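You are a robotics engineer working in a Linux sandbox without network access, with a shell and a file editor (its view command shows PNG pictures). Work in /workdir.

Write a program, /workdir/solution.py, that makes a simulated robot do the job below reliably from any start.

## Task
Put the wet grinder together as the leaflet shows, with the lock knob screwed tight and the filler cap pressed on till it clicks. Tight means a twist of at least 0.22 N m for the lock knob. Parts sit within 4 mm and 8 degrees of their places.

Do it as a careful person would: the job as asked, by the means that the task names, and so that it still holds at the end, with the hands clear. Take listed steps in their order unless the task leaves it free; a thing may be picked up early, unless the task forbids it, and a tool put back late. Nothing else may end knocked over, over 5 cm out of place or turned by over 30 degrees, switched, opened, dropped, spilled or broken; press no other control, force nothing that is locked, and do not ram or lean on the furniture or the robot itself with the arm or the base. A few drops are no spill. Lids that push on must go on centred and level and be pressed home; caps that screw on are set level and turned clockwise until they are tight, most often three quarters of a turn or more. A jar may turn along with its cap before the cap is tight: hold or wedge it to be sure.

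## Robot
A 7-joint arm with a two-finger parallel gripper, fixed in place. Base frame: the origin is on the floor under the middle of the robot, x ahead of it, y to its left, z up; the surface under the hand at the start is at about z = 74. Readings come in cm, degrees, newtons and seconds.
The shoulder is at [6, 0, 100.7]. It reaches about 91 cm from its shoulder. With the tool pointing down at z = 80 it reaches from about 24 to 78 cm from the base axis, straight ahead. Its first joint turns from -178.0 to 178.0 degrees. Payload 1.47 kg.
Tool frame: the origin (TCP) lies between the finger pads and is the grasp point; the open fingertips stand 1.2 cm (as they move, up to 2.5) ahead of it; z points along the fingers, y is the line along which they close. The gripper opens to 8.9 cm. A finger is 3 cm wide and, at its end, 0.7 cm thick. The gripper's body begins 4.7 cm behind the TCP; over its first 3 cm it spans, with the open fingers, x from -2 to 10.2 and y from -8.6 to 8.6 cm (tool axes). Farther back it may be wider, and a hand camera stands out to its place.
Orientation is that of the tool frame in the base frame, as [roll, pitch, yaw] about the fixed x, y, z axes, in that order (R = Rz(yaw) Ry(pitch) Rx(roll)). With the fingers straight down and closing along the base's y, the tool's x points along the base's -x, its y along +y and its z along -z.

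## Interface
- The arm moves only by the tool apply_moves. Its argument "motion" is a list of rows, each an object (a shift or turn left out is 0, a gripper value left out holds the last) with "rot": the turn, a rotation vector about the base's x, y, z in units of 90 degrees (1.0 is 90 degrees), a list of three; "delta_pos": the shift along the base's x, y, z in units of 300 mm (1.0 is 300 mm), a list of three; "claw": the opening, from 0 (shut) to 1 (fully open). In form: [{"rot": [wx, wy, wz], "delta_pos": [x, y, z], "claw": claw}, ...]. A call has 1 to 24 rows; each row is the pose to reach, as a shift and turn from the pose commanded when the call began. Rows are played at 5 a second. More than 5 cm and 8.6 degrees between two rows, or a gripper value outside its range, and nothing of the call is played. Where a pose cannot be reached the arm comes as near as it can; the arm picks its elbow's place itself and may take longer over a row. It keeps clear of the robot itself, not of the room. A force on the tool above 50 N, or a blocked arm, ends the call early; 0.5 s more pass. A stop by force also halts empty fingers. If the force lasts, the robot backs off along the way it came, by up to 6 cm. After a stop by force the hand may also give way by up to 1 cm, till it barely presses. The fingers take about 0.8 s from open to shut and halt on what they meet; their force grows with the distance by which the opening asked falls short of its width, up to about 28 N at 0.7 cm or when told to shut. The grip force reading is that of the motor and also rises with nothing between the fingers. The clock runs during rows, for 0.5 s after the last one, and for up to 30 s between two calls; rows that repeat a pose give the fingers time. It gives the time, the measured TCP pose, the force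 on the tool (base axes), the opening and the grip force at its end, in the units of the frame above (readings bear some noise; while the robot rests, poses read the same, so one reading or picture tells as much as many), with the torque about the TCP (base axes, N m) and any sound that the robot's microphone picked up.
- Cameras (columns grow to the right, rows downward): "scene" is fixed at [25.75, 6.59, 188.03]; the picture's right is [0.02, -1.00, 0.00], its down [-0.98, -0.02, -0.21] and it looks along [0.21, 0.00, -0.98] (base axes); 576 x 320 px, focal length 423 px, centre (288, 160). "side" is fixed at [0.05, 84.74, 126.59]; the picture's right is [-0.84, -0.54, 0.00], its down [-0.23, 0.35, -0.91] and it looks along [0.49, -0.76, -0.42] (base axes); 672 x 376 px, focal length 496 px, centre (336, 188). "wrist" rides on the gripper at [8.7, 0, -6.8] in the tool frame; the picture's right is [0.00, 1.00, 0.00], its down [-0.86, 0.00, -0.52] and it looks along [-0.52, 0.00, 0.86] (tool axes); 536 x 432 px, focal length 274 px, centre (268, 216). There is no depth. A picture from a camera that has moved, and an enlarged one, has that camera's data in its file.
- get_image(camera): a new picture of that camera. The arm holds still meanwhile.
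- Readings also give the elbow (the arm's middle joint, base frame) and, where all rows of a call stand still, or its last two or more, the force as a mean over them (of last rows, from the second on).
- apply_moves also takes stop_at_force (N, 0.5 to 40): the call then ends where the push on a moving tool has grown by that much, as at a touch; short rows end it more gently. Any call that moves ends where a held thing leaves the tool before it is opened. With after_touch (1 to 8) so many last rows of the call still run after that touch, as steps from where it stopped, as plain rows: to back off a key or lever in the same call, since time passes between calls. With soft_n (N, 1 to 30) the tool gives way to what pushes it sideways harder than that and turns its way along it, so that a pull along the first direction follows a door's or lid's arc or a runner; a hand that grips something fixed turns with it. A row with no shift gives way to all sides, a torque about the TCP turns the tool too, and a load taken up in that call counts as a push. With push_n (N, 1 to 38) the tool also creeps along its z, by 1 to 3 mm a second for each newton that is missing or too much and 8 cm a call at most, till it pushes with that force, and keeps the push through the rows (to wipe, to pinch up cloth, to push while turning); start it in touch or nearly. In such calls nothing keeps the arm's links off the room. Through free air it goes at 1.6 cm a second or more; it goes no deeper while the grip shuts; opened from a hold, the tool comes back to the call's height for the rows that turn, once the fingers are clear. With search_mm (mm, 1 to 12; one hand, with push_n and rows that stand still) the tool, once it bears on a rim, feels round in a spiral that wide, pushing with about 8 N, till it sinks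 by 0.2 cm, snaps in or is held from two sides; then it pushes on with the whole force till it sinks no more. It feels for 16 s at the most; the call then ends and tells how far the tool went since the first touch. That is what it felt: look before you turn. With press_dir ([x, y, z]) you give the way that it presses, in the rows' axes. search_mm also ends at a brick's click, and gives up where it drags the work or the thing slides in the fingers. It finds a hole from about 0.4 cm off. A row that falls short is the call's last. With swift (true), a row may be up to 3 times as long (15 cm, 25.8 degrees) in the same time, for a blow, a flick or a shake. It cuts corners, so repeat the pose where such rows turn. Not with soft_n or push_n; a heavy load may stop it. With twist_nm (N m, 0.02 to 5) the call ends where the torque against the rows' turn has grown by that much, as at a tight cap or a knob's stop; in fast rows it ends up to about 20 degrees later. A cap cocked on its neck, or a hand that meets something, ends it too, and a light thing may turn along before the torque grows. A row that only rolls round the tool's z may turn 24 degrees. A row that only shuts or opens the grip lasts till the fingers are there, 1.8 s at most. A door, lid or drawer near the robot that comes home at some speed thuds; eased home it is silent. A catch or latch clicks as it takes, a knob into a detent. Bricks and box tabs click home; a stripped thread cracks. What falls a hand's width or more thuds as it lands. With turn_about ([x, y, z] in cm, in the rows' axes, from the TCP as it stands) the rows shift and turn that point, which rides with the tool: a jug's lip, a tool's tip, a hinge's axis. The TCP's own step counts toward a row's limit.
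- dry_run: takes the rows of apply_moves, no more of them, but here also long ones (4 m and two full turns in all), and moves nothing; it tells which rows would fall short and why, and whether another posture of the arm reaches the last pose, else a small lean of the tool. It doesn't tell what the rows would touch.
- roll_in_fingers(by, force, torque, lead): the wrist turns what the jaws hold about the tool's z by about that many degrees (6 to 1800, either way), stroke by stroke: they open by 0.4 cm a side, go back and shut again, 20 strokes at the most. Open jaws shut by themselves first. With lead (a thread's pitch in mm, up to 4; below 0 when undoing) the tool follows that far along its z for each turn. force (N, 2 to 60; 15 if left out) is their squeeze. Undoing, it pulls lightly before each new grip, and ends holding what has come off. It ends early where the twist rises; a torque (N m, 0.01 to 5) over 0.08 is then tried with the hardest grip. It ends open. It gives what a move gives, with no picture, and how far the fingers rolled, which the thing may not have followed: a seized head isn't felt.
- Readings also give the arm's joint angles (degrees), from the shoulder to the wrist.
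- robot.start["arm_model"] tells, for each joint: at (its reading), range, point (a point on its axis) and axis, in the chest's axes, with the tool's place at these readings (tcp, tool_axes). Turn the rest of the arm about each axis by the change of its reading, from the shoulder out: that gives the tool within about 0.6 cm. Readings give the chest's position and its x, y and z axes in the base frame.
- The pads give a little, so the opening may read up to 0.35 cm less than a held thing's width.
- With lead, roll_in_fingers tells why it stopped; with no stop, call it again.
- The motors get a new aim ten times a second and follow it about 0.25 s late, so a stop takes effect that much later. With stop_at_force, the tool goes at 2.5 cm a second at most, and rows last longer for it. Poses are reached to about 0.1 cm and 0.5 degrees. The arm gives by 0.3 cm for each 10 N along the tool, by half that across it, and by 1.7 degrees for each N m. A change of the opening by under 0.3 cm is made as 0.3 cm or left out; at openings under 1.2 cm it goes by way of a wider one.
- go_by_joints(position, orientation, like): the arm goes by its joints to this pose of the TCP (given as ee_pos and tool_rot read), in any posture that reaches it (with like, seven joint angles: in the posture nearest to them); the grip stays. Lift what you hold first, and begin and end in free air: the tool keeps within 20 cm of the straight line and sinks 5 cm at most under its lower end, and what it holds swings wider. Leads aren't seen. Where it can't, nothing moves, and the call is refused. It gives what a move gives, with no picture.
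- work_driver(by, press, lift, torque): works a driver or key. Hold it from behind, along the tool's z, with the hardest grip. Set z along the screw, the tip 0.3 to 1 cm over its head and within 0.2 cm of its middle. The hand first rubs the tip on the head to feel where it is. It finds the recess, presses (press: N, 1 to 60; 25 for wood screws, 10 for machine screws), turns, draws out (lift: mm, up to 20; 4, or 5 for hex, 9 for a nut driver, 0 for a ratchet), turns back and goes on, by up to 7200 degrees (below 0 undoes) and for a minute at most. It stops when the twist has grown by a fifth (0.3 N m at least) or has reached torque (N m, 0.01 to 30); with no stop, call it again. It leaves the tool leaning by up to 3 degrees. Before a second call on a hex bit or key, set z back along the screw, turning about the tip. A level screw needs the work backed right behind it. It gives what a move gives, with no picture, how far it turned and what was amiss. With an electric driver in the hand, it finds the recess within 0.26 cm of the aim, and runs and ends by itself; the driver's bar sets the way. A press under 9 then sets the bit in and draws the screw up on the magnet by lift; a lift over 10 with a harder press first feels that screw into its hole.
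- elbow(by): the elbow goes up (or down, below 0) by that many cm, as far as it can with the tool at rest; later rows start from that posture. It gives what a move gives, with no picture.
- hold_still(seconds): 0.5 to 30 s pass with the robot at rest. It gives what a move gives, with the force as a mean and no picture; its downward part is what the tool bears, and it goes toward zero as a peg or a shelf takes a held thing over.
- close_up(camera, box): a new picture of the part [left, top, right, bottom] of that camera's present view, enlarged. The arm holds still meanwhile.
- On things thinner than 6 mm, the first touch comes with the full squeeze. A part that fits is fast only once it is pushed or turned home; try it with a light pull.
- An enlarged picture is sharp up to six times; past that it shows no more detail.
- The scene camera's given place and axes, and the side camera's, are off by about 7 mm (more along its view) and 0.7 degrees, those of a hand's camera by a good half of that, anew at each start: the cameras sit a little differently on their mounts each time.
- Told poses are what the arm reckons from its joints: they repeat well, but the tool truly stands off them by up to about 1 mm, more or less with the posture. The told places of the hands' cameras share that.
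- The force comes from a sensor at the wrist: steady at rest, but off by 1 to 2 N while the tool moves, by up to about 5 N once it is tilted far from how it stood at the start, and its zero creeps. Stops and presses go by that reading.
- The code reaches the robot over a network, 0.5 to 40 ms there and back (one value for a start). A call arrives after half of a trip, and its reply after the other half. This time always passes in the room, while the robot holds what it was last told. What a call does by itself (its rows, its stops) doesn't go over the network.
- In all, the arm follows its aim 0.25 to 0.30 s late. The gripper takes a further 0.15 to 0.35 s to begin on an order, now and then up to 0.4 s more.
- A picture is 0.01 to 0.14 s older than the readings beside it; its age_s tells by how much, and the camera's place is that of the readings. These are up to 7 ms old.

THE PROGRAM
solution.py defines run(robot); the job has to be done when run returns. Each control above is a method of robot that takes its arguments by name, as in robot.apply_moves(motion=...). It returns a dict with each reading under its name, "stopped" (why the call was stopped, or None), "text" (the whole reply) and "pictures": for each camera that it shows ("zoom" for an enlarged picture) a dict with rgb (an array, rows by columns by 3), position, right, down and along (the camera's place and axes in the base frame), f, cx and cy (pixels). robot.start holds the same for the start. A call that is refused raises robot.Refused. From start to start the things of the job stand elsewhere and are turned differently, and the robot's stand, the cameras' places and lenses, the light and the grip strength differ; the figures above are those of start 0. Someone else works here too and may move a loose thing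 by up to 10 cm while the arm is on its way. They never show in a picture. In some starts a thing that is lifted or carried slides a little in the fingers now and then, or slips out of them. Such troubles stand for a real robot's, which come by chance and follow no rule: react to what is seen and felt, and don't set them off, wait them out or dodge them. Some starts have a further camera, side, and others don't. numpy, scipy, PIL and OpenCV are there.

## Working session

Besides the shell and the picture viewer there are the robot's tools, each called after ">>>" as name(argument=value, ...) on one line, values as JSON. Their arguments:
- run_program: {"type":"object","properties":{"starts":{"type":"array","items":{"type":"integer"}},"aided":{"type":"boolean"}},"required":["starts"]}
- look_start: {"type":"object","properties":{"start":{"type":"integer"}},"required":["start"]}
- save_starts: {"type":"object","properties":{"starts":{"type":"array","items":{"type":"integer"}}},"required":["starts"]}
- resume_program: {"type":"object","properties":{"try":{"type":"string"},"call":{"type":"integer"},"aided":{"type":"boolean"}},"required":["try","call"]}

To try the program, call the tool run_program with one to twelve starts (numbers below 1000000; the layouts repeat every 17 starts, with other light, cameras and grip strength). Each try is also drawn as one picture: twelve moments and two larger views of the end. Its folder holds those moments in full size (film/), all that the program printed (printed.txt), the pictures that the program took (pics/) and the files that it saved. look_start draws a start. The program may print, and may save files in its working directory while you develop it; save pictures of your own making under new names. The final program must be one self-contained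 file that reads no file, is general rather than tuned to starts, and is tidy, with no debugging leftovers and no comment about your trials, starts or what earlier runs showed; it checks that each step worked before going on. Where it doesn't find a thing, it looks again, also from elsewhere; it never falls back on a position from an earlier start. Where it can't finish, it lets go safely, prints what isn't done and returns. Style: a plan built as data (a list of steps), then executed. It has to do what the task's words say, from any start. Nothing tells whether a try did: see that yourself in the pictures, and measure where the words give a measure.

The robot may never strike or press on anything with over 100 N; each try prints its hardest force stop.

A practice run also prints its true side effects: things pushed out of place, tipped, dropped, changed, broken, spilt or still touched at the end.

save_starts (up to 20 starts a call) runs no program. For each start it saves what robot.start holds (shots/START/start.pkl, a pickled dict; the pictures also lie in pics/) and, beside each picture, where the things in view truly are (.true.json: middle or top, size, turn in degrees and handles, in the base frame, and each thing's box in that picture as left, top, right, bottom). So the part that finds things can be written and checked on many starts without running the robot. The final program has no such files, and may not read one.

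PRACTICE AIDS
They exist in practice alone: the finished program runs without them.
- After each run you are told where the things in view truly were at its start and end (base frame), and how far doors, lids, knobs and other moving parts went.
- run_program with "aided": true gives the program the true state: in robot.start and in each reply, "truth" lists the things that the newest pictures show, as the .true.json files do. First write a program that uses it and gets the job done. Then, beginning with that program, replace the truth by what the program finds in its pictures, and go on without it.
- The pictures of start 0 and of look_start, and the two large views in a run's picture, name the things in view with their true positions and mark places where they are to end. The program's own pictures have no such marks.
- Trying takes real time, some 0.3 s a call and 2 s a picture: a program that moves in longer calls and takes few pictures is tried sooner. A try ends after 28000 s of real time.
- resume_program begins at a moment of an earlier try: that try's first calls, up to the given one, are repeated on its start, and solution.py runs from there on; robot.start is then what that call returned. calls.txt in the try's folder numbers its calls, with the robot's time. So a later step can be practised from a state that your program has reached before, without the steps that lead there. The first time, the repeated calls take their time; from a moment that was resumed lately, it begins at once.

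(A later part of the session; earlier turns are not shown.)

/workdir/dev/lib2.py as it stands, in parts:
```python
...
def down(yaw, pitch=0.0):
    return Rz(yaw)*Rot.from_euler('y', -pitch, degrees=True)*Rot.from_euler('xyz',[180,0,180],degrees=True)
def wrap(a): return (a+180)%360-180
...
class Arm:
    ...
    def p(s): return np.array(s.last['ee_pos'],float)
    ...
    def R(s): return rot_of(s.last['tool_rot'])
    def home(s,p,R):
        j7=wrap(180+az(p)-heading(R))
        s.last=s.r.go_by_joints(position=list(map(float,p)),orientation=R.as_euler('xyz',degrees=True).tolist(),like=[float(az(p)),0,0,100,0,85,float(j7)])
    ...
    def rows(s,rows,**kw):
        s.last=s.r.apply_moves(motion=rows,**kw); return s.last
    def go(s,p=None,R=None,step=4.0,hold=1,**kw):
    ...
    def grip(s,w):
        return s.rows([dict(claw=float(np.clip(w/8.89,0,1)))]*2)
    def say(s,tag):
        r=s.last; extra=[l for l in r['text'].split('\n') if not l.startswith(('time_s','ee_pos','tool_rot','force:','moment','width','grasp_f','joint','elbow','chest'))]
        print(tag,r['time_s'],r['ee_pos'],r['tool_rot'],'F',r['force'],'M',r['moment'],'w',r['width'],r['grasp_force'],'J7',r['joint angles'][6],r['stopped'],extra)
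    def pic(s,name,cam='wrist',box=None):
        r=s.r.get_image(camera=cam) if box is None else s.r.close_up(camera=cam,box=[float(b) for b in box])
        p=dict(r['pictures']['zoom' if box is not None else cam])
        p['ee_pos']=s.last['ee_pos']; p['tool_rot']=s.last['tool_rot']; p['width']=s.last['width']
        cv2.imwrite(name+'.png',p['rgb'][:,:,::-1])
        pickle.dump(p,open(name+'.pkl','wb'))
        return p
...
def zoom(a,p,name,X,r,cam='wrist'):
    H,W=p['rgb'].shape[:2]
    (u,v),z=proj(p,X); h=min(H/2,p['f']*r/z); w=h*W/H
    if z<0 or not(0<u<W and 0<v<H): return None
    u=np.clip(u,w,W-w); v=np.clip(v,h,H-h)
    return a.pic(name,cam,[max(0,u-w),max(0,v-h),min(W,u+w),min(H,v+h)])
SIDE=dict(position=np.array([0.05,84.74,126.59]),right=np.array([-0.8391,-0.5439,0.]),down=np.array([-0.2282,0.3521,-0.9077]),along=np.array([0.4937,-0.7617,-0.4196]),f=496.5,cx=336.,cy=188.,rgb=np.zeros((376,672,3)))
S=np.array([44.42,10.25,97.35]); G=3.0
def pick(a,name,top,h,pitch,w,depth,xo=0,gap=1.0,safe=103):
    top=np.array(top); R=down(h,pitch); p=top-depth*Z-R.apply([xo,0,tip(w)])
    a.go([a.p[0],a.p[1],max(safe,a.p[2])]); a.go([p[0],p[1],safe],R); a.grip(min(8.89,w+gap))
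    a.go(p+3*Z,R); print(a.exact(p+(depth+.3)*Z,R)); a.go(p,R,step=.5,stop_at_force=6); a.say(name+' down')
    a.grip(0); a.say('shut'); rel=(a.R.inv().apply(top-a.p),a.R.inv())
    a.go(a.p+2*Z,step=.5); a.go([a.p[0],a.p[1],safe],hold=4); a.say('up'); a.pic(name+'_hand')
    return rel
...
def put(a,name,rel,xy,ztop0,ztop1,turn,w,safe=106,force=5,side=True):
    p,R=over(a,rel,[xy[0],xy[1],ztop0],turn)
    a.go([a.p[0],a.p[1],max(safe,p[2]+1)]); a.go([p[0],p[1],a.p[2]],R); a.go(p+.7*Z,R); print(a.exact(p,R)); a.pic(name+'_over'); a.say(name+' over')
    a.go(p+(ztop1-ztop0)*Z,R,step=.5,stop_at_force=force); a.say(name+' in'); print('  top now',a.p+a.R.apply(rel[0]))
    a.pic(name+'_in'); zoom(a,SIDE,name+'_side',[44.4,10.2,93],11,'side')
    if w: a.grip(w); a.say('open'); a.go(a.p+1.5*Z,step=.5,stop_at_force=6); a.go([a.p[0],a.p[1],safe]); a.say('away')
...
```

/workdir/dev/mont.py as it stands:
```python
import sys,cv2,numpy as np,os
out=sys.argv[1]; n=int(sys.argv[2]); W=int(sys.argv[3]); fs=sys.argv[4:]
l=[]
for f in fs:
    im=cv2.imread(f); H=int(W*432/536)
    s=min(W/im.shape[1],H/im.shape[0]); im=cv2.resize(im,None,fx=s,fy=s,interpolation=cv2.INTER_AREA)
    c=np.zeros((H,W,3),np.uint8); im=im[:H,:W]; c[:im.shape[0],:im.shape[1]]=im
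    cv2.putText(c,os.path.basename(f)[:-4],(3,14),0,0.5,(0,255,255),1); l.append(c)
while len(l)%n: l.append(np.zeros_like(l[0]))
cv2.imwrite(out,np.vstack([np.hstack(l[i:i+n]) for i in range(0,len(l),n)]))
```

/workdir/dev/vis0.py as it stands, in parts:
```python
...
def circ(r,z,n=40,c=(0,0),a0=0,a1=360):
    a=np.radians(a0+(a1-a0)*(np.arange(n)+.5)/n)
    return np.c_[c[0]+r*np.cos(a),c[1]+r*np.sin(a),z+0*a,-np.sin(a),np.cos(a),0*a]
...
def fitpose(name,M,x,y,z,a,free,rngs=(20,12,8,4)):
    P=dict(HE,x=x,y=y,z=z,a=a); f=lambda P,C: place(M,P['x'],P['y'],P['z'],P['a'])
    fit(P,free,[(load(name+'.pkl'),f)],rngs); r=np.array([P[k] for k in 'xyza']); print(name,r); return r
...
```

```bash
cd /workdir; cat dev/lib2.py dev/vis0.py > solution.py; cat >> solution.py <<'EOF'
def tr(robot):
    t=robot.get_image(camera='wrist')['truth']
    return ' '.join('%s %s'%(x['name'].split()[-1][0],x['yaw']) for x in t if x['name'].split()[-1] in('holder','knob','plate','spring'))
def run(robot):
    a=Arm(robot)
    a.last=robot.hold_still(seconds=0.5); print(tr(robot))
    P=np.array([44.32,10.3,99.45])
    a.grip(5.5); a.go(P,down(315)); a.grip(0); a.rows([dict(rot=[0,0,-16*i/90]) for i in range(1,13)])
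    for T in (.08,.12,.16,.2,.24,.28,.32,.36,.4,.5,.6,.7,.8,1.0):
        for k in range(3):
            a.grip(5.5); a.go(P,down(280)); a.grip(0); t=a.last['time_s']; m=a.last['moment'][2]
            r=a.rows([dict(rot=[0,0,-3*i/90]) for i in range(1,25)],twist_nm=T); print(T,m,round(r['time_s']-t,1),bool(r['stopped']),round(wrap(100-r['tool_rot'][2]),1),r['moment'][2],r['force'][2],tr(robot),[l for l in r['text'].split('\n') if 'ound' in l or 'heard' in l])
            if r['stopped']: break
    a.grip(5.5);print(tr(robot))
EOF
```

```text
(no output)
```

>>> resume_program(try="runs/015_start0", call=427, aided=true)

```text
start 0: the program ran to its end; ended at 839 s after 104 calls; force stops 0; side effects: none; picture: runs/018_start0/film.png
truly, at the start (base frame, cm): wet grinder middle [49.3, 10.5, 85.6], turned -87.0 degrees; drive ring middle [60.3, -9.5, 75.0], turned -91.0 degrees; grinder drum middle [39.8, 37.6, 79.4], turned -88.0 degrees; nylon washer middle [60.2, -21.0, 75.4], turned -91.0 degrees; roller holder middle [51.3, -10.9, 77.3], turned -91.0 degrees; roller stone middle [36.3, -9.6, 78.2], turned -91.0 degrees; batter wiper middle [43.3, -10.0, 77.7], turned 179.0 degrees; roller stone middle [36.2, -18.9, 78.2], turned -91.0 degrees; batter wiper middle [43.2, -18.0, 77.7], turned 179.0 degrees; pressure plate middle [51.7, -20.1, 75.2], turned -91.0 degrees; steel spring middle [59.8, -15.8, 75.3], turned -91.0 degrees; drum lid middle [63.5, 37.2, 77.9], turned -94.0 degrees; lock knob middle [67.8, -10.1, 75.5], turned -91.0 degrees; filler cap middle [67.4, -19.6, 75.1], turned -91.0 degrees; teal tray middle [51.3, -14.9, 76.7], turned -91.0 degrees
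truly, at the end (base frame, cm): wet grinder middle [49.3, 10.5, 85.6], turned -87.0 degrees; grinder drum middle [44.4, 10.2, 88.1], turned -89.0 degrees; roller holder middle [44.3, 10.3, 89.4], turned -93.0 degrees; roller stone middle [44.2, 5.2, 88.3], turned -89.0 degrees; batter wiper middle [50.3, 10.0, 88.1], turned -93.0 degrees; roller stone middle [44.3, 15.3, 88.3], turned 92.0 degrees; batter wiper middle [38.3, 10.5, 88.1], turned 87.0 degrees; pressure plate middle [44.3, 10.3, 93.2], turned -91.0 degrees; steel spring middle [44.3, 10.3, 94.9], turned -101.0 degrees; drum lid middle [63.5, 37.2, 77.9], turned -94.0 degrees; lock knob middle [44.3, 10.3, 97.0], turned 123.0 degrees; filler cap middle [67.4, -19.6, 75.1], turned -91.0 degrees; teal tray middle [51.2, -14.9, 76.7], turned -91.0 degrees
h -87.0 p -82.0 s -91.0 k 166.0
0.08 0.0 5.2 True 36.0 -0.04 -0.7 h -88.0 p -83.0 s -92.0 k -61.0 []
0.12 0.0 4.5 True 34.6 -0.06 -0.7 h -90.0 p -85.0 s -94.0 k -96.0 []
0.16 0.02 3.8 True 21.7 -0.06 -0.6 h -91.0 p -86.0 s -96.0 k -117.0 []
0.2 0.02 4.6 True 28.3 -0.04 0.2 h -93.0 p -89.0 s -98.0 k -146.0 []
0.24 0.0 1.1 True 3.8 -0.08 -0.7 h -93.0 p -89.0 s -98.0 k -149.0 []
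0.28 0.02 3.0 True 20.0 -0.08 -0.7 h -94.0 p -90.0 s -99.0 k -172.0 []
0.32 0.0 1.2 True 5.2 -0.1 -0.6 h -93.0 p -89.0 s -99.0 k -177.0 []
0.36 0.0 2.4 True 11.6 -0.07 -0.7 h -94.0 p -90.0 s -99.0 k 171.0 []
0.4 0.0 2.8 True 18.3 -0.16 -0.5 h -94.0 p -91.0 s -100.0 k 154.0 []
0.5 -0.01 3.7 True 28.0 -0.02 -0.6 h -94.0 p -91.0 s -100.0 k 144.0 []
0.6 0.06 5.3 True 51.6 0.04 -0.4 h -95.0 p -93.0 s -102.0 k 123.0 []
0.7 0.1 7.3 False 71.8 0.29 -0.6 h -93.0 p -92.0 s -101.0 k 123.0 []
0.7 -0.03 5.6 True 52.5 -0.14 -0.6 h -93.0 p -92.0 s -101.0 k 123.0 []
0.8 -0.01 7.0 False 71.1 0.27 -0.6 h -93.0 p -92.0 s -101.0 k 123.0 []
0.8 0.0 7.3 False 71.6 0.19 -0.6 h -93.0 p -92.0 s -101.0 k 123.0 []
0.8 -0.02 6.6 False 71.4 0.3 -0.4 h -93.0 p -92.0 s -101.0 k 123.0 []
1.0 0.0 6.6 False 71.6 0.29 -0.6 h -93.0 p -91.0 s -101.0 k 123.0 []
1.0 -0.02 7.0 False 71.3 0.28 -0.5 h -93.0 p -91.0 s -101.0 k 123.0 []
1.0 0.01 7.3 False 71.6 0.29 -0.3 h -93.0 p -91.0 s -101.0 k 123.0 []
h -93.0 p -91.0 s -101.0 k 123.0
```

```bash
cd /workdir; tail -1 runs/017_start0/calls.txt; cat dev/lib2.py dev/vis0.py > solution.py; cat >> solution.py <<'EOF'
def tr(robot):
    t=robot.get_image(camera='scene')['truth']
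    return ' '.join('%s %s %s %s'%(x['name'].split()[-1],x['centre'],x['foot_top_z'],x['tilt']) for x in t if x['name'].split()[-1] in('lid','cap'))
def run(robot):
    a=Arm(robot)
    a.last=robot.hold_still(seconds=0.5)
    a.go(a.p+8*Z); a.home([44,25,108],down(180)); a.go([56,37.2,100],down(180)); p=a.pic('lid_w'); zoom(a,p,'lid_z',[63.6,37.2,81.8],4)
    a.go([60,37.2,92],down(180)); p=a.pic('lid_w2'); zoom(a,p,'lid_z2',[63.6,37.2,81.8],4)
    M=np.vstack([circ(2.5,0),circ(2.187,0)])
    P=fitpose('lid_z',M,63.6,37.2,81.87,0,['x','y'])
    rel=pick(a,'lid',P[:3],180,0,5.0,1.1,safe=100); print(tr(robot))
    a.go([a.p[0]-5,a.p[1],110])
    put(a,'lid',rel,S,S[2]+9.0,99,0,6.0,safe=110,force=4); print(tr(robot))
    a.go([S[0]-6,S[1],110],down(180)); p=a.pic('lid_on_w'); zoom(a,p,'lid_on_z',[S[0],S[1],100.5],4)
    rel=pick(a,'cap',[67.55,-19.6,75.87],180,0,5.6,1.0,safe=100); print(tr(robot))
    a.go([a.p[0]-5,a.p[1],108])
    put(a,'cap',rel,S,104,99,0,0,safe=108,force=4); print(tr(robot))
    zoom(a,SIDE,'cap_side2',[44.4,10.2,100],5,'side')
    for f in (6,10,15,20,25):
        a.go(a.p-1.5*Z,step=.25,stop_at_force=f); a.say('press%d'%f); print(tr(robot))
        if 'click' in a.last['text']: break
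    zoom(a,SIDE,'cap_side3',[44.4,10.2,100],5,'side')
    a.grip(7); a.go(a.p+8*Z,step=2); print(tr(robot)); zoom(a,SIDE,'cap_side4',[44.4,10.2,100],5,'side')
EOF
```

```text
469 677.3 s get_image
```

>>> resume_program(try="runs/017_start0", call=469, aided=true)

```text
start 0: the program ran to its end; ended at 755 s after 77 calls; force stops 0; side effects: none; picture: runs/019_start0/film.png
truly, at the start (base frame, cm): wet grinder middle [49.3, 10.5, 85.6], turned -87.0 degrees; drive ring middle [60.3, -9.5, 75.0], turned -91.0 degrees; grinder drum middle [39.8, 37.6, 79.4], turned -88.0 degrees; nylon washer middle [60.2, -21.0, 75.4], turned -91.0 degrees; roller holder middle [51.3, -10.9, 77.3], turned -91.0 degrees; roller stone middle [36.3, -9.6, 78.2], turned -91.0 degrees; batter wiper middle [43.3, -10.0, 77.7], turned 179.0 degrees; roller stone middle [36.2, -18.9, 78.2], turned -91.0 degrees; batter wiper middle [43.2, -18.0, 77.7], turned 179.0 degrees; pressure plate middle [51.7, -20.1, 75.2], turned -91.0 degrees; steel spring middle [59.8, -15.8, 75.3], turned -91.0 degrees; drum lid middle [63.5, 37.2, 77.9], turned -94.0 degrees; lock knob middle [67.8, -10.1, 75.5], turned -91.0 degrees; filler cap middle [67.4, -19.6, 75.1], turned -91.0 degrees; teal tray middle [51.3, -14.9, 76.7], turned -91.0 degrees
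truly, at the end (base frame, cm): wet grinder middle [49.3, 10.5, 85.6], turned -87.0 degrees; grinder drum middle [44.4, 10.2, 88.1], turned -88.0 degrees; roller holder middle [44.3, 10.3, 89.4], turned -93.0 degrees; roller stone middle [44.3, 5.2, 88.3], turned -89.0 degrees; batter wiper middle [50.3, 9.9, 88.1], turned -93.0 degrees; roller stone middle [44.4, 15.3, 88.3], turned 92.0 degrees; batter wiper middle [38.3, 10.5, 88.1], turned 87.0 degrees; pressure plate middle [44.3, 10.3, 93.2], turned -89.0 degrees; steel spring middle [44.3, 10.3, 94.9], turned -97.0 degrees; drum lid middle [84.0, 28.9, 77.9], turned 16.0 degrees; lock knob middle [44.3, 10.3, 97.0], turned 171.0 degrees; filler cap middle [44.5, 10.3, 97.7], turned -91.0 degrees; teal tray middle [51.2, -14.9, 76.7], turned -91.0 degrees
 27.5 J7 -23.3 None ['mean force: [-1.18, 0.31, -0.44]']
lid [84.0, 28.9, 77.9] [74.0, 81.9] 180 cap [67.4, -19.6, 98.0] [97.3, 98.7] 0
[-0.   -0.01  0.02]
cap over 739.6 [44.43, 10.22, 105.19] [179.9, -0.1, -0.3] F [-0.8, 0.2, -0.6] M [-0.03, -0.13, 0.0] w 5.62 27.6 J7 17.1 None []
cap in 742.6 [44.46, 10.23, 100.12] [179.9, -0.1, -0.3] F [-0.8, 0.2, -0.7] M [-0.02, -0.15, 0.0] w 5.62 27.6 J7 17.0 None []
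  top now [44.45 10.25 98.95]
lid [84.0, 28.9, 77.9] [74.0, 81.9] 180 cap [44.3, 10.2, 98.2] [97.5, 98.9] 0
press6 744.2 [44.48, 10.23, 99.65] [179.9, -0.1, -0.3] F [-1.2, 0.2, 0.2] M [-0.03, -0.14, 0.0] w 5.62 27.6 J7 16.9 stopped in row 5: the force on the tool changed by as much as was asked; the commanded pose now lies on the row's line, as far along as the tool got ["stopped in row 5: the force on the tool changed by as much as was asked; the commanded pose now lies on the row's line, as far along as the tool got"]
lid [84.0, 28.9, 77.9] [74.0, 81.9] 180 cap [44.3, 10.2, 97.7] [97.0, 98.4] 0
press10 745.6 [44.52, 10.24, 99.65] [179.9, -0.1, -0.3] F [-0.9, 0.2, 0.1] M [-0.02, -0.15, 0.0] w 5.62 27.8 J7 16.9 stopped in row 4: the force on the tool changed by as much as was asked; the commanded pose now lies on the row's line, as far along as the tool got ["stopped in row 4: the force on the tool changed by as much as was asked; the commanded pose now lies on the row's line, as far along as the tool got"]
lid [84.0, 28.9, 77.9] [74.0, 81.9] 180 cap [44.4, 10.2, 97.7] [97.0, 98.4] 0
press15 747.2 [44.55, 10.26, 99.66] [180.0, -0.5, -0.3] F [-0.7, 0.5, -0.3] M [-0.06, -0.14, 0.0] w 5.62 28.4 J7 17.0 stopped in row 5: the force on the tool changed by as much as was asked; the commanded pose now lies on the row's line, as far along as the tool got ["stopped in row 5: the force on the tool changed by as much as was asked; the commanded pose now lies on the row's line, as far along as the tool got"]
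lid [84.0, 28.9, 77.9] [74.0, 81.9] 180 cap [44.4, 10.2, 97.7] [97.0, 98.4] 0
press20 749.1 [44.66, 10.27, 99.27] [-179.9, -0.6, -0.3] F [-4.3, -1.5, 17.4] M [-0.08, -0.03, 0.01] w 5.62 28.2 J7 16.8 None []
lid [84.0, 28.9, 77.9] [74.0, 81.9] 180 cap [44.4, 10.3, 97.7] [97.0, 98.4] 0
press25 751.1 [44.82, 10.29, 97.88] [-179.7, -0.9, -0.3] F [-0.3, 0.0, 18.3] M [-0.04, -0.07, 0.01] w 5.62 26.4 J7 16.7 None []
lid [84.0, 28.9, 77.9] [74.0, 81.9] 180 cap [44.5, 10.3, 97.7] [97.0, 98.4] 0
lid [84.0, 28.9, 77.9] [74.0, 81.9] 180 cap [44.5, 10.3, 97.7] [97.0, 98.4] 0
```

```bash
cd /workdir; cd $(ls -d runs/* | tail -1); sed -e 's/the commanded pose now lies on the row.s line, as far along as the tool got//g' printed.txt | cut -c1-330;  python3 ../../dev/mont.py /tmp/m.png 4 400 lid_w.png lid_z.png lid_hand.png lid_over.png lid_side.png lid_on_z.png cap_hand.png cap_over.png cap_side2.png cap_side3.png cap_side4.png
```

```text
med res [('lid_z', 0.7)]
lid_z [63.53 37.21 81.87  0.  ]
[-0.07  0.02  0.02]
lid down 693.7 [63.57, 37.21, 83.02] [179.6, 0.0, 0.4] F [-0.8, -0.1, -0.6] M [0.01, -0.15, 0.0] w 6.01 0.1 J7 32.8 None []
shut 695.5 [63.56, 37.22, 83.04] [179.6, 0.0, 0.4] F [-0.6, -0.1, -0.7] M [0.19, -0.23, 0.0] w 5.04 27.7 J7 32.8 None ['mean force: [-0.95, -0.05, -0.33]']
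up 698.5 [63.47, 37.2, 98.31] [179.6, 0.0, 0.4] F [-0.7, 0.0, -2.4] M [0.0, -0.13, 0.0] w 5.04 27.6 J7 32.6 None ['out of reach, approached as far as the arm can: row 4 (row 4: the arm is stretched; short by 1.7 cm and 0.0 degrees)']
lid [63.3, 37.1, 93.2] [89.3, 97.1] 0 cap [67.4, -19.6, 75.1] [74.4, 75.8] 0
[0.04 0.07 0.02]
lid over 706.0 [44.49, 10.33, 107.54] [179.5, -0.1, 0.4] F [-0.7, 0.1, -0.6] M [-0.01, -0.13, 0.0] w 0.0 22.5 J7 16.4 None []
lid in 709.9 [44.43, 10.17, 100.55] [179.5, 0.0, 0.4] F [-1.2, 0.0, 0.1] M [-0.01, -0.13, 0.0] w 0.0 23.0 J7 16.3 stopped in row 16: the force on the tool changed by as much as was asked;  ["stopped in row 16: the force on the tool changed by as much as was asked; "]
  top now [44.4  10.16 99.38]
open 711.7 [44.45, 10.15, 100.51] [179.5, -0.1, 0.4] F [-0.7, 0.0, -0.5] M [0.01, -0.12, 0.0] w 6.01 0.1 J7 16.3 None ['mean force: [-0.84, -0.09, -0.22]']
away 714.2 [44.45, 10.17, 109.98] [179.5, -0.1, 0.4] F [-1.0, 0.2, -0.7] M [-0.02, -0.16, 0.0] w 6.01 0.0 J7 16.0 None []
lid [84.0, 28.9, 77.9] [74.0, 81.9] 180 cap [67.4, -19.6, 75.1] [74.4, 75.8] 0
[ 0.   -0.03  0.02]
cap down 725.7 [67.56, -19.62, 77.05] [179.9, -0.1, -0.3] F [-0.9, 0.2, -0.5] M [-0.02, -0.16, 0.0] w 6.59 0.1 J7 -27.2 None []
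shut 727.8 [67.56, -19.62, 77.04] [179.9, -0.1, -0.3] F [-0.7, 0.2, -0.5] M [-0.04, -0.13, 0.0] w 5.62 27.6 J7 -27.2 None ['mean force: [-0.79, 0.21, -0.47]']
up 731.9 [67.51, -19.5, 100.0] [179.9, -0.1, -0.3] F [-0.9, 0.2, -0.9] M [-0.03, -0.16, 0.0] w 5.62 27.5 J7 -23.3 None ['mean force: [-1.18, 0.31, -0.44]']
lid [84.0, 28.9, 77.9] [74.0, 81.9] 180 cap [67.4, -19.6, 98.0] [97.3, 98.7] 0
[-0.   -0.01  0.02]
cap over 739.6 [44.43, 10.22, 105.19] [179.9, -0.1, -0.3] F [-0.8, 0.2, -0.6] M [-0.03, -0.13, 0.0] w 5.62 27.6 J7 17.1 None []
cap in 742.6 [44.46, 10.23, 100.12] [179.9, -0.1, -0.3] F [-0.8, 0.2, -0.7] M [-0.02, -0.15, 0.0] w 5.62 27.6 J7 17.0 None []
  top now [44.45 10.25 98.95]
lid [84.0, 28.9, 77.9] [74.0, 81.9] 180 cap [44.3, 10.2, 98.2] [97.5, 98.9] 0
press6 744.2 [44.48, 10.23, 99.65] [179.9, -0.1, -0.3] F [-1.2, 0.2, 0.2] M [-0.03, -0.14, 0.0] w 5.62 27.6 J7 16.9 stopped in row 5: the force on the tool changed by as much as was asked;  ["stopped in row 5: the force on the tool changed by as much as was asked; "]
lid [84.0, 28.9, 77.9] [74.0, 81.9] 180 cap [44.3, 10.2, 97.7] [97.0, 98.4] 0
press10 745.6 [44.52, 10.24, 99.65] [179.9, -0.1, -0.3] F [-0.9, 0.2, 0.1] M [-0.02, -0.15, 0.0] w 5.62 27.8 J7 16.9 stopped in row 4: the force on the tool changed by as much as was asked;  ["stopped in row 4: the force on the tool changed by as much as was asked; "]
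lid [84.0, 28.9, 77.9] [74.0, 81.9] 180 cap [44.4, 10.2, 97.7] [97.0, 98.4] 0
press15 747.2 [44.55, 10.26, 99.66] [180.0, -0.5, -0.3] F [-0.7, 0.5, -0.3] M [-0.06, -0.14, 0.0] w 5.62 28.4 J7 17.0 stopped in row 5: the force on the tool changed by as much as was asked;  ["stopped in row 5: the force on the tool changed by as much as was asked; "]
lid [84.0, 28.9, 77.9] [74.0, 81.9] 180 cap [44.4, 10.2, 97.7] [97.0, 98.4] 0
press20 749.1 [44.66, 10.27, 99.27] [-179.9, -0.6, -0.3] F [-4.3, -1.5, 17.4] M [-0.08, -0.03, 0.01] w 5.62 28.2 J7 16.8 None []
lid [84.0, 28.9, 77.9] [74.0, 81.9] 180 cap [44.4, 10.3, 97.7] [97.0, 98.4] 0
press25 751.1 [44.82, 10.29, 97.88] [-179.7, -0.9, -0.3] F [-0.3, 0.0, 18.3] M [-0.04, -0.07, 0.01] w 5.62 26.4 J7 16.7 None []
lid [84.0, 28.9, 77.9] [74.0, 81.9] 180 cap [44.5, 10.3, 97.7] [97.0, 98.4] 0
lid [84.0, 28.9, 77.9] [74.0, 81.9] 180 cap [44.5, 10.3, 97.7] [97.0, 98.4] 0
```

View /tmp/m.png

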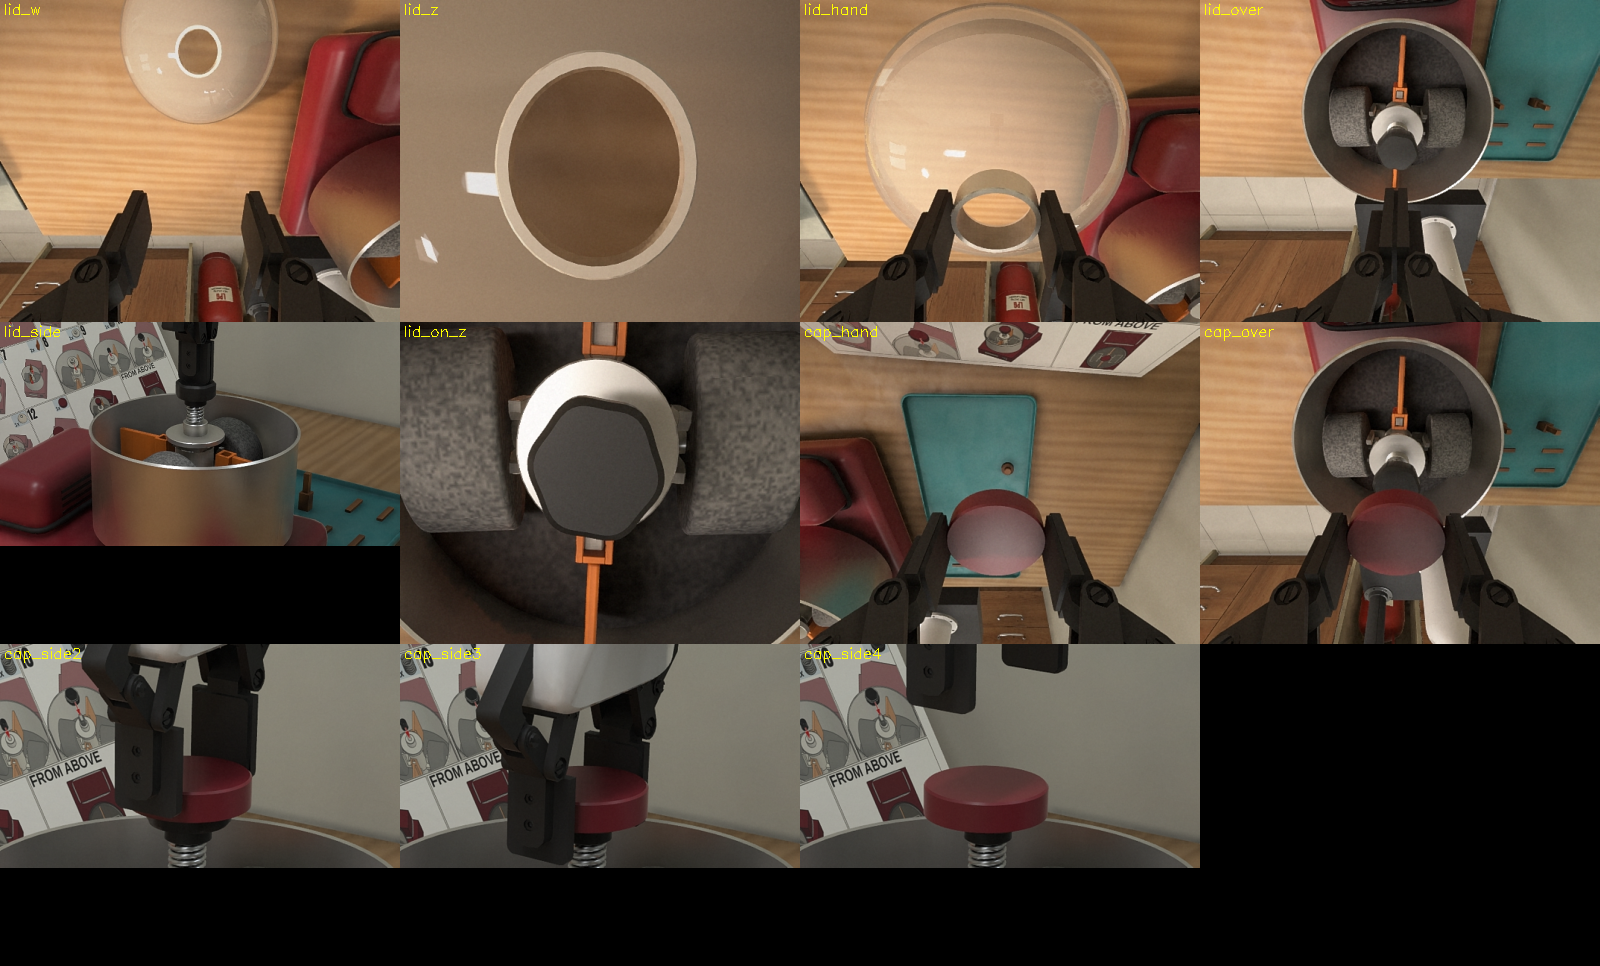

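View /workdir/runs/019_start0/film.png

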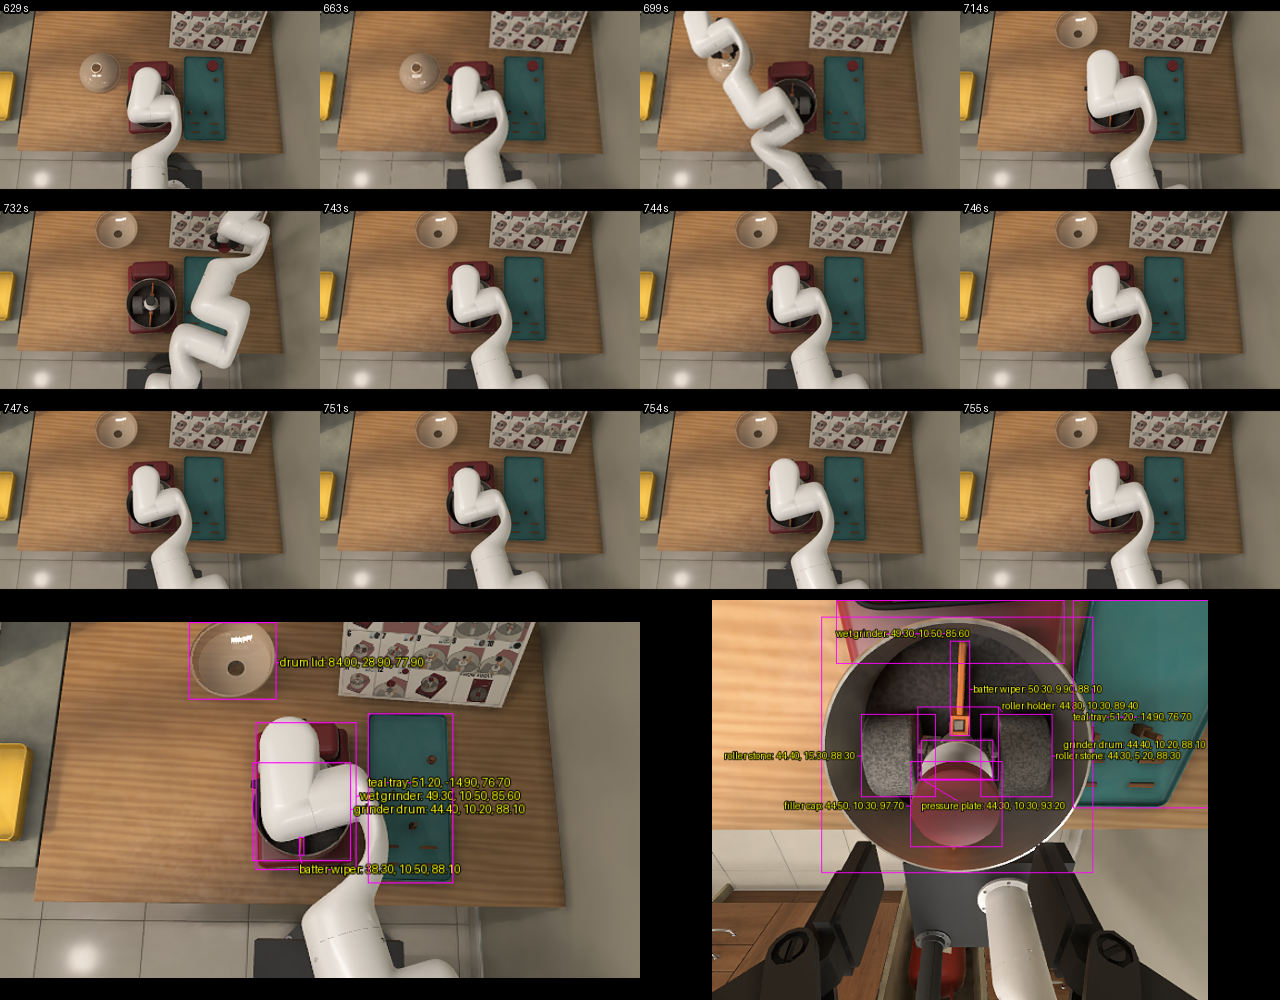

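```bash
cd /workdir; sed -n 468,505p runs/019_start0/calls.txt | tr '\n' ';'
```

```text
468 677.3 s apply_moves;469 677.3 s get_image;470 678.3 s hold_still;471 679.5 s apply_moves;472 681.8 s go_by_joints;473 683.7 s apply_moves;474 683.7 s get_image;475 683.8 s close_up;476 685.3 s apply_moves;477 685.3 s get_image;478 685.3 s close_up;479 686.5 s apply_moves;480 687.5 s apply_moves;481 688.8 s apply_moves;482 690.5 s apply_moves;483 691.4 s apply_moves;484 692.3 s apply_moves;485 693.7 s apply_moves;486 695.5 s apply_moves;487 697.1 s apply_moves;488 698.5 s apply_moves;489 698.5 s get_image;490 698.6 s get_image;491 699.5 s apply_moves;492 700.2 s apply_moves;493 703.0 s apply_moves;494 704.2 s apply_moves;495 705.1 s apply_moves;496 706.0 s apply_moves;497 706.1 s get_image;498 709.9 s apply_moves;499 709.9 s get_image;500 709.9 s close_up;501 711.7 s apply_moves;502 713.0 s apply_moves;503 714.2 s apply_moves;504 714.2 s get_image;505 715.3 s apply_moves;
```

```bash
cd /workdir; cat dev/lib2.py dev/vis0.py > solution.py; cat >> solution.py <<'EOF'
def tr(robot):
    t=robot.get_image(camera='scene')['truth']
    return ' '.join('%s %s %s %s'%(x['name'].split()[-1],x['centre'],x['foot_top_z'],x['tilt']) for x in t if x['name'].split()[-1] in('lid',))
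def run(robot):
    a=Arm(robot)
    a.last=robot.hold_still(seconds=0.5); a.say('s'); print(tr(robot))
    for p in ([58.5,37.2,100],[56,35,104],[54,33,108],[50,25,110],[44.4,10.2,110]):
        a.go(p,step=1.5); a.say('m'); print(tr(robot))
EOF
```

```text
(no output)
```

>>> resume_program(try="runs/019_start0", call=490, aided=true)

```text
start 0: the program ran to its end; ended at 709 s after 12 calls; force stops 0; side effects: grinder lid is still touched; picture: runs/020_start0/film.png
truly, at the start (base frame, cm): wet grinder middle [49.3, 10.5, 85.6], turned -87.0 degrees; drive ring middle [60.3, -9.5, 75.0], turned -91.0 degrees; grinder drum middle [39.8, 37.6, 79.4], turned -88.0 degrees; nylon washer middle [60.2, -21.0, 75.4], turned -91.0 degrees; roller holder middle [51.3, -10.9, 77.3], turned -91.0 degrees; roller stone middle [36.3, -9.6, 78.2], turned -91.0 degrees; batter wiper middle [43.3, -10.0, 77.7], turned 179.0 degrees; roller stone middle [36.2, -18.9, 78.2], turned -91.0 degrees; batter wiper middle [43.2, -18.0, 77.7], turned 179.0 degrees; pressure plate middle [51.7, -20.1, 75.2], turned -91.0 degrees; steel spring middle [59.8, -15.8, 75.3], turned -91.0 degrees; drum lid middle [63.5, 37.2, 77.9], turned -94.0 degrees; lock knob middle [67.8, -10.1, 75.5], turned -91.0 degrees; filler cap middle [67.4, -19.6, 75.1], turned -91.0 degrees; teal tray middle [51.3, -14.9, 76.7], turned -91.0 degrees
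truly, at the end (base frame, cm): wet grinder middle [49.3, 10.5, 85.6], turned -87.0 degrees; grinder drum middle [44.4, 10.2, 88.1], turned -88.0 degrees; roller holder middle [44.3, 10.3, 89.4], turned -93.0 degrees; roller stone middle [44.3, 5.2, 88.3], turned -89.0 degrees; batter wiper middle [50.3, 9.9, 88.1], turned -93.0 degrees; roller stone middle [44.4, 15.3, 88.3], turned 92.0 degrees; batter wiper middle [38.3, 10.5, 88.1], turned 87.0 degrees; pressure plate middle [44.3, 10.3, 93.2], turned -89.0 degrees; steel spring middle [44.3, 10.3, 94.9], turned -97.0 degrees; drum lid middle [44.3, 10.2, 104.9], turned -94.0 degrees; lock knob middle [44.3, 10.3, 97.0], turned -177.0 degrees; filler cap middle [67.4, -19.6, 75.1], turned -91.0 degrees; teal tray middle [51.2, -14.9, 76.7], turned -91.0 degrees
s 699.6 [63.47, 37.19, 98.26] [179.6, 0.0, 0.4] F [-0.8, 0.1, -2.2] M [0.0, -0.15, 0.0] w 5.04 27.8 J7 32.6 None ['mean force: [-0.79, 0.05, -2.26]']
lid [63.4, 37.1, 93.2] [89.2, 97.1] 0
m 701.2 [58.57, 37.12, 100.04] [179.6, 0.0, 0.5] F [-0.8, -0.1, -2.2] M [0.02, -0.14, 0.0] w 5.04 27.6 J7 35.1 None []
lid [58.4, 37.1, 94.9] [91.0, 98.9] 0
m 702.8 [55.88, 35.09, 104.0] [179.6, 0.0, 0.5] F [-0.7, 0.0, -2.4] M [0.0, -0.13, 0.0] w 5.04 27.6 J7 35.0 None []
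lid [55.8, 35.0, 98.9] [94.9, 102.8] 0
m 704.3 [54.12, 32.96, 107.98] [179.6, 0.0, 0.4] F [-0.7, 0.0, -2.3] M [0.0, -0.13, 0.0] w 5.04 27.6 J7 34.2 None []
lid [54.0, 32.9, 102.9] [99.0, 106.8] 0
m 706.5 [49.91, 24.98, 110.06] [179.6, 0.0, 0.4] F [-0.7, 0.0, -2.1] M [0.01, -0.13, -0.01] w 5.04 27.7 J7 29.3 None []
lid [49.8, 24.9, 105.0] [101.0, 108.9] 0
m 709.4 [44.4, 10.23, 110.0] [179.6, 0.0, 0.4] F [-0.8, 0.2, -2.2] M [-0.02, -0.15, -0.01] w 5.04 27.5 J7 16.6 None []
lid [44.3, 10.2, 104.9] [101.0, 108.8] 0
```

```bash
cd /workdir; cat dev/lib2.py dev/vis0.py > solution.py; cat >> solution.py <<'EOF'
def tr(robot):
    t=robot.get_image(camera='scene')['truth']
    return ' '.join('%s %s %s %s'%(x['name'].split()[-1],x['centre'],x['foot_top_z'],x['tilt']) for x in t if x['name'].split()[-1] in('lid',))
def run(robot):
    a=Arm(robot)
    a.last=dict(ee_pos=[63.47,37.2,98.31],tool_rot=[179.6,0,.4]); a.last['joint angles']=[0,0,0,0,0,0,32.6]
    a.go([a.p[0]-5,a.p[1],110]); a.say('m'); print(tr(robot))
    a.go([a.p[0],a.p[1],110]); a.say('m'); print(tr(robot))
    a.go([44.4,10.2,110]); a.say('m'); print(tr(robot))
EOF
```

```text
(no output)
```

>>> resume_program(try="runs/019_start0", call=490, aided=true)

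```text
start 0: the program ran to its end; ended at 703 s after 6 calls; force stops 0; side effects: grinder lid is still touched; picture: runs/021_start0/film.png
truly, at the start (base frame, cm): wet grinder middle [49.3, 10.5, 85.6], turned -87.0 degrees; drive ring middle [60.3, -9.5, 75.0], turned -91.0 degrees; grinder drum middle [39.8, 37.6, 79.4], turned -88.0 degrees; nylon washer middle [60.2, -21.0, 75.4], turned -91.0 degrees; roller holder middle [51.3, -10.9, 77.3], turned -91.0 degrees; roller stone middle [36.3, -9.6, 78.2], turned -91.0 degrees; batter wiper middle [43.3, -10.0, 77.7], turned 179.0 degrees; roller stone middle [36.2, -18.9, 78.2], turned -91.0 degrees; batter wiper middle [43.2, -18.0, 77.7], turned 179.0 degrees; pressure plate middle [51.7, -20.1, 75.2], turned -91.0 degrees; steel spring middle [59.8, -15.8, 75.3], turned -91.0 degrees; drum lid middle [63.5, 37.2, 77.9], turned -94.0 degrees; lock knob middle [67.8, -10.1, 75.5], turned -91.0 degrees; filler cap middle [67.4, -19.6, 75.1], turned -91.0 degrees; teal tray middle [51.3, -14.9, 76.7], turned -91.0 degrees
truly, at the end (base frame, cm): wet grinder middle [49.3, 10.5, 85.6], turned -87.0 degrees; grinder drum middle [44.4, 10.2, 88.1], turned -88.0 degrees; roller holder middle [44.3, 10.3, 89.4], turned -93.0 degrees; roller stone middle [44.3, 5.2, 88.3], turned -89.0 degrees; batter wiper middle [50.3, 9.9, 88.1], turned -93.0 degrees; roller stone middle [44.4, 15.3, 88.3], turned 92.0 degrees; batter wiper middle [38.3, 10.5, 88.1], turned 87.0 degrees; pressure plate middle [44.3, 10.3, 93.2], turned -89.0 degrees; steel spring middle [44.3, 10.3, 94.9], turned -97.0 degrees; drum lid middle [44.1, 10.1, 104.8], turned -97.0 degrees; lock knob middle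 [44.3, 10.3, 97.0], turned -177.0 degrees; filler cap middle [67.4, -19.6, 75.1], turned -91.0 degrees; teal tray middle [51.2, -14.9, 76.7], turned -91.0 degrees
m 699.5 [61.17, 37.04, 103.07] [179.7, -0.2, 0.5] F [-0.7, 0.0, -2.4] M [0.0, -0.12, 0.0] w 5.04 27.8 J7 33.5 None ['out of reach, approached as far as the arm can: row 2 (row 2: the arm is stretched; short by 1.1 cm and 0.0 degrees)']
lid [61.1, 37.0, 98.0] [94.0, 101.9] 0
m 700.3 [61.13, 37.03, 103.59] [179.8, -0.3, 0.5] F [-0.9, 0.1, -2.4] M [-0.01, -0.15, -0.02] w 5.04 28.2 J7 33.6 None ['out of reach, approached as far as the arm can: row 1 (row 1: the arm is stretched; short by 2.9 cm and 0.0 degrees)']
lid [61.0, 37.0, 98.5] [94.5, 102.5] 0
m 703.1 [44.34, 10.14, 109.99] [179.6, -0.2, 0.5] F [-0.7, 0.0, -2.2] M [0.01, -0.13, 0.0] w 5.0 25.7 J7 16.1 None []
lid [44.1, 10.1, 104.8] [100.9, 108.8] 0
```

```bash
cd /workdir; tail -1 runs/020_start0/calls.txt; cat dev/lib2.py dev/vis0.py > solution.py; cat >> solution.py <<'EOF'
def tr(robot):
    t=robot.get_image(camera='scene')['truth']
    return ' '.join('%s %s %s %s'%(x['name'].split()[-1],x['centre'],x['foot_top_z'],x['tilt']) for x in t if x['name'].split()[-1] in('lid','cap'))
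def run(robot):
    a=Arm(robot)
    a.last=robot.hold_still(seconds=0.5)
    rel=(np.array([0,0,1.15]),a.R.inv())
    put(a,'lid',rel,S,S[2]+6.0,99,0,6.0,safe=110,force=4); print(tr(robot))
    a.go([S[0]-6,S[1],110],down(180)); p=a.pic('lid_on_w'); zoom(a,p,'lid_on_z',[S[0],S[1],100.5],4)
    rel=pick(a,'cap',[67.55,-19.6,75.87],180,0,5.6,1.0,safe=100); print(tr(robot))
    a.go([a.p[0]-8,a.p[1],100]); a.go([a.p[0],a.p[1],108])
    put(a,'cap',rel,S,103,99,0,0,safe=108,force=4); print(tr(robot))
    zoom(a,SIDE,'cap_side2',[44.4,10.2,100],5,'side')
    for f in (6,9,12,15,18):
        a.go(a.p-1.0*Z,step=.25,stop_at_force=f); a.say('press%d'%f); print(tr(robot))
        if 'click' in a.last['text']: break
    zoom(a,SIDE,'cap_side3',[44.4,10.2,100],5,'side')
    a.grip(7); a.go(a.p+8*Z,step=2); print(tr(robot)); zoom(a,SIDE,'cap_side4',[44.4,10.2,100],5,'side')
EOF
```

```text
502 709.5 s get_image
```

>>> resume_program(try="runs/020_start0", call=502, aided=true)

```text
start 0: the program ran to its end; ended at 761 s after 57 calls; force stops 0; side effects: none; picture: runs/022_start0/film.png
truly, at the start (base frame, cm): wet grinder middle [49.3, 10.5, 85.6], turned -87.0 degrees; drive ring middle [60.3, -9.5, 75.0], turned -91.0 degrees; grinder drum middle [39.8, 37.6, 79.4], turned -88.0 degrees; nylon washer middle [60.2, -21.0, 75.4], turned -91.0 degrees; roller holder middle [51.3, -10.9, 77.3], turned -91.0 degrees; roller stone middle [36.3, -9.6, 78.2], turned -91.0 degrees; batter wiper middle [43.3, -10.0, 77.7], turned 179.0 degrees; roller stone middle [36.2, -18.9, 78.2], turned -91.0 degrees; batter wiper middle [43.2, -18.0, 77.7], turned 179.0 degrees; pressure plate middle [51.7, -20.1, 75.2], turned -91.0 degrees; steel spring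 middle [59.8, -15.8, 75.3], turned -91.0 degrees; drum lid middle [63.5, 37.2, 77.9], turned -94.0 degrees; lock knob middle [67.8, -10.1, 75.5], turned -91.0 degrees; filler cap middle [67.4, -19.6, 75.1], turned -91.0 degrees; teal tray middle [51.3, -14.9, 76.7], turned -91.0 degrees
truly, at the end (base frame, cm): wet grinder middle [49.3, 10.5, 85.6], turned -87.0 degrees; grinder drum middle [44.4, 10.2, 88.1], turned -88.0 degrees; roller holder middle [44.3, 10.3, 89.4], turned -93.0 degrees; roller stone middle [44.3, 5.2, 88.3], turned -89.0 degrees; batter wiper middle [50.3, 10.0, 88.1], turned -93.0 degrees; roller stone middle [44.4, 15.3, 88.3], turned 92.0 degrees; batter wiper middle [38.3, 10.5, 88.1], turned 87.0 degrees; pressure plate middle [44.3, 10.3, 93.2], turned -89.0 degrees; steel spring middle [44.3, 10.3, 94.9], turned -97.0 degrees; drum lid middle [44.5, 10.3, 96.6], turned -94.0 degrees; lock knob middle [44.3, 10.3, 97.0], turned -177.0 degrees; filler cap middle [44.5, 10.3, 100.1], turned -91.0 degrees; teal tray middle [51.2, -14.9, 76.7], turned -91.0 degrees
h as was asked; the commanded pose now lies on the row's line, as far along as the tool got"]
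  top now [ 44.48  10.26 101.03]
lid [44.3, 10.2, 96.6] [92.7, 100.5] 0 cap [44.3, 10.2, 100.2] [99.5, 100.9] 0
press6 751.2 [44.51, 10.28, 102.21] [179.7, -0.3, 0.0] F [-1.0, 0.1, 0.3] M [-0.02, -0.14, -0.01] w 5.62 28.2 J7 16.6 stopped in row 3: the force on the tool changed by as much as was asked; the commanded pose now lies on the row's line, as far along as the tool got ["stopped in row 3: the force on the tool changed by as much as was asked; the commanded pose now lies on the row's line, as far along as the tool got"]
lid [44.3, 10.2, 96.6] [92.7, 100.5] 0 cap [44.3, 10.2, 100.2] [99.5, 100.9] 0
press9 752.5 [44.49, 10.26, 102.07] [179.7, -0.3, 0.0] F [-0.8, 0.2, -2.2] M [-0.02, -0.15, 0.0] w 5.62 28.4 J7 16.6 stopped in row 4: the force on the tool changed by as much as was asked; the commanded pose now lies on the row's line, as far along as the tool got ['heard: snap', "stopped in row 4: the force on the tool changed by as much as was asked; the commanded pose now lies on the row's line, as far along as the tool got"]
lid [44.3, 10.2, 96.6] [92.7, 100.5] 0 cap [44.3, 10.2, 100.1] [99.4, 100.8] 0
press12 754.1 [44.52, 10.27, 102.07] [179.8, -0.7, 0.0] F [-1.3, 0.1, -0.5] M [-0.03, -0.13, 0.0] w 5.62 27.6 J7 16.6 stopped in row 5: the force on the tool changed by as much as was asked; the commanded pose now lies on the row's line, as far along as the tool got ["stopped in row 5: the force on the tool changed by as much as was asked; the commanded pose now lies on the row's line, as far along as the tool got"]
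lid [44.4, 10.2, 96.6] [92.7, 100.5] 0 cap [44.4, 10.2, 100.1] [99.4, 100.8] 0
press15 755.5 [44.62, 10.28, 102.1] [179.8, -1.0, 0.0] F [-1.6, 0.1, 0.0] M [-0.04, -0.14, -0.01] w 5.62 27.9 J7 16.7 stopped in row 4: the force on the tool changed by as much as was asked; the commanded pose now lies on the row's line, as far along as the tool got ["stopped in row 4: the force on the tool changed by as much as was asked; the commanded pose now lies on the row's line, as far along as the tool got"]
lid [44.5, 10.3, 96.6] [92.7, 100.5] 0 cap [44.5, 10.3, 100.1] [99.4, 100.8] 0
press18 757.0 [44.62, 10.29, 102.09] [179.9, -1.0, 0.0] F [-5.2, -1.4, 15.6] M [-0.1, -0.03, 0.0] w 5.62 27.6 J7 16.6 None []
lid [44.5, 10.3, 96.6] [92.7, 100.5] 0 cap [44.5, 10.3, 100.1] [99.4, 100.8] 0
lid [44.5, 10.3, 96.6] [92.7, 100.5] 0 cap [44.5, 10.3, 100.1] [99.4, 100.8] 0
```

```bash
cd /workdir; cd $(ls -d runs/* | tail -1); sed -e 's/the commanded pose now lies on the row.s line, as far along as the tool got//g' -e 's/the force on the tool changed by as much as was asked//g' printed.txt | cut -c1-250 | head -16;  python3 ../../dev/mont.py /tmp/m.png 4 400 lid_over.png lid_in.png lid_side.png lid_on_z.png cap_over.png cap_side2.png cap_side3.png cap_side4.png
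```

```text
[ 0.02 -0.03  0.04]
lid over 715.4 [44.44, 10.23, 104.54] [179.6, 0.0, 0.5] F [-0.6, 0.3, -2.1] M [-0.03, -0.12, 0.0] w 5.04 28.3 J7 16.6 None []
lid in 717.5 [44.48, 10.27, 101.7] [179.6, -0.1, 0.4] F [-1.4, 0.0, -0.3] M [-0.04, -0.21, -0.02] w 5.04 27.7 J7 16.7 stopped in row 8: ;  ["stopped in row 8: ; "]
  top now [ 44.48  10.26 100.55]
open 719.0 [44.36, 10.28, 101.7] [179.6, -0.1, 0.4] F [-0.9, 0.3, -0.6] M [-0.04, -0.16, 0.0] w 6.01 0.0 J7 16.7 None ['mean force: [-0.82, 0.11, -0.61]']
away 721.4 [44.36, 10.31, 109.91] [179.6, -0.1, 0.4] F [-0.8, 0.2, -0.7] M [-0.03, -0.13, -0.01] w 6.01 0.1 J7 16.5 None []
lid [44.3, 10.2, 96.6] [92.7, 100.5] 0 cap [67.4, -19.6, 75.1] [74.4, 75.8] 0
[-0.04  0.    0.04]
cap down 732.8 [67.52, -19.57, 77.03] [179.8, -0.3, 0.0] F [-0.8, 0.2, -0.6] M [-0.03, -0.14, 0.0] w 6.59 0.1 J7 -28.1 None []
shut 735.1 [67.57, -19.58, 77.05] [179.7, -0.3, 0.0] F [-1.4, 0.4, 1.8] M [-0.04, -0.15, -0.01] w 5.62 27.8 J7 -27.9 None ['mean force: [-1.33, 0.35, 0.64]']
up 739.1 [67.53, -19.53, 99.94] [179.7, -0.3, 0.0] F [-0.8, 0.2, -0.9] M [-0.02, -0.14, 0.0] w 5.62 27.7 J7 -23.9 None ['mean force: [-1.05, 0.26, -0.46]']
lid [44.3, 10.2, 96.6] [92.7, 100.5] 0 cap [67.3, -19.6, 98.0] [97.3, 98.7] 0
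[-0.06 -0.01 -0.02]
cap over 748.2 [44.38, 10.26, 104.16] [179.7, -0.3, 0.0] F [-0.6, 0.2, -0.6] M [-0.03, -0.1, 0.0] w 5.62 27.6 J7 16.7 None []
cap in 749.9 [44.5, 10.28, 102.21] [179.7, -0.3, 0.0] F [-0.9, 0.1, 0.2] M [-0.02, -0.13, 0.0] w 5.62 27.2 J7 16.6 stopped in row 6: ;  ["stopped in row 6: ; "]
  top now [ 44.48  10.26 101.03]
```

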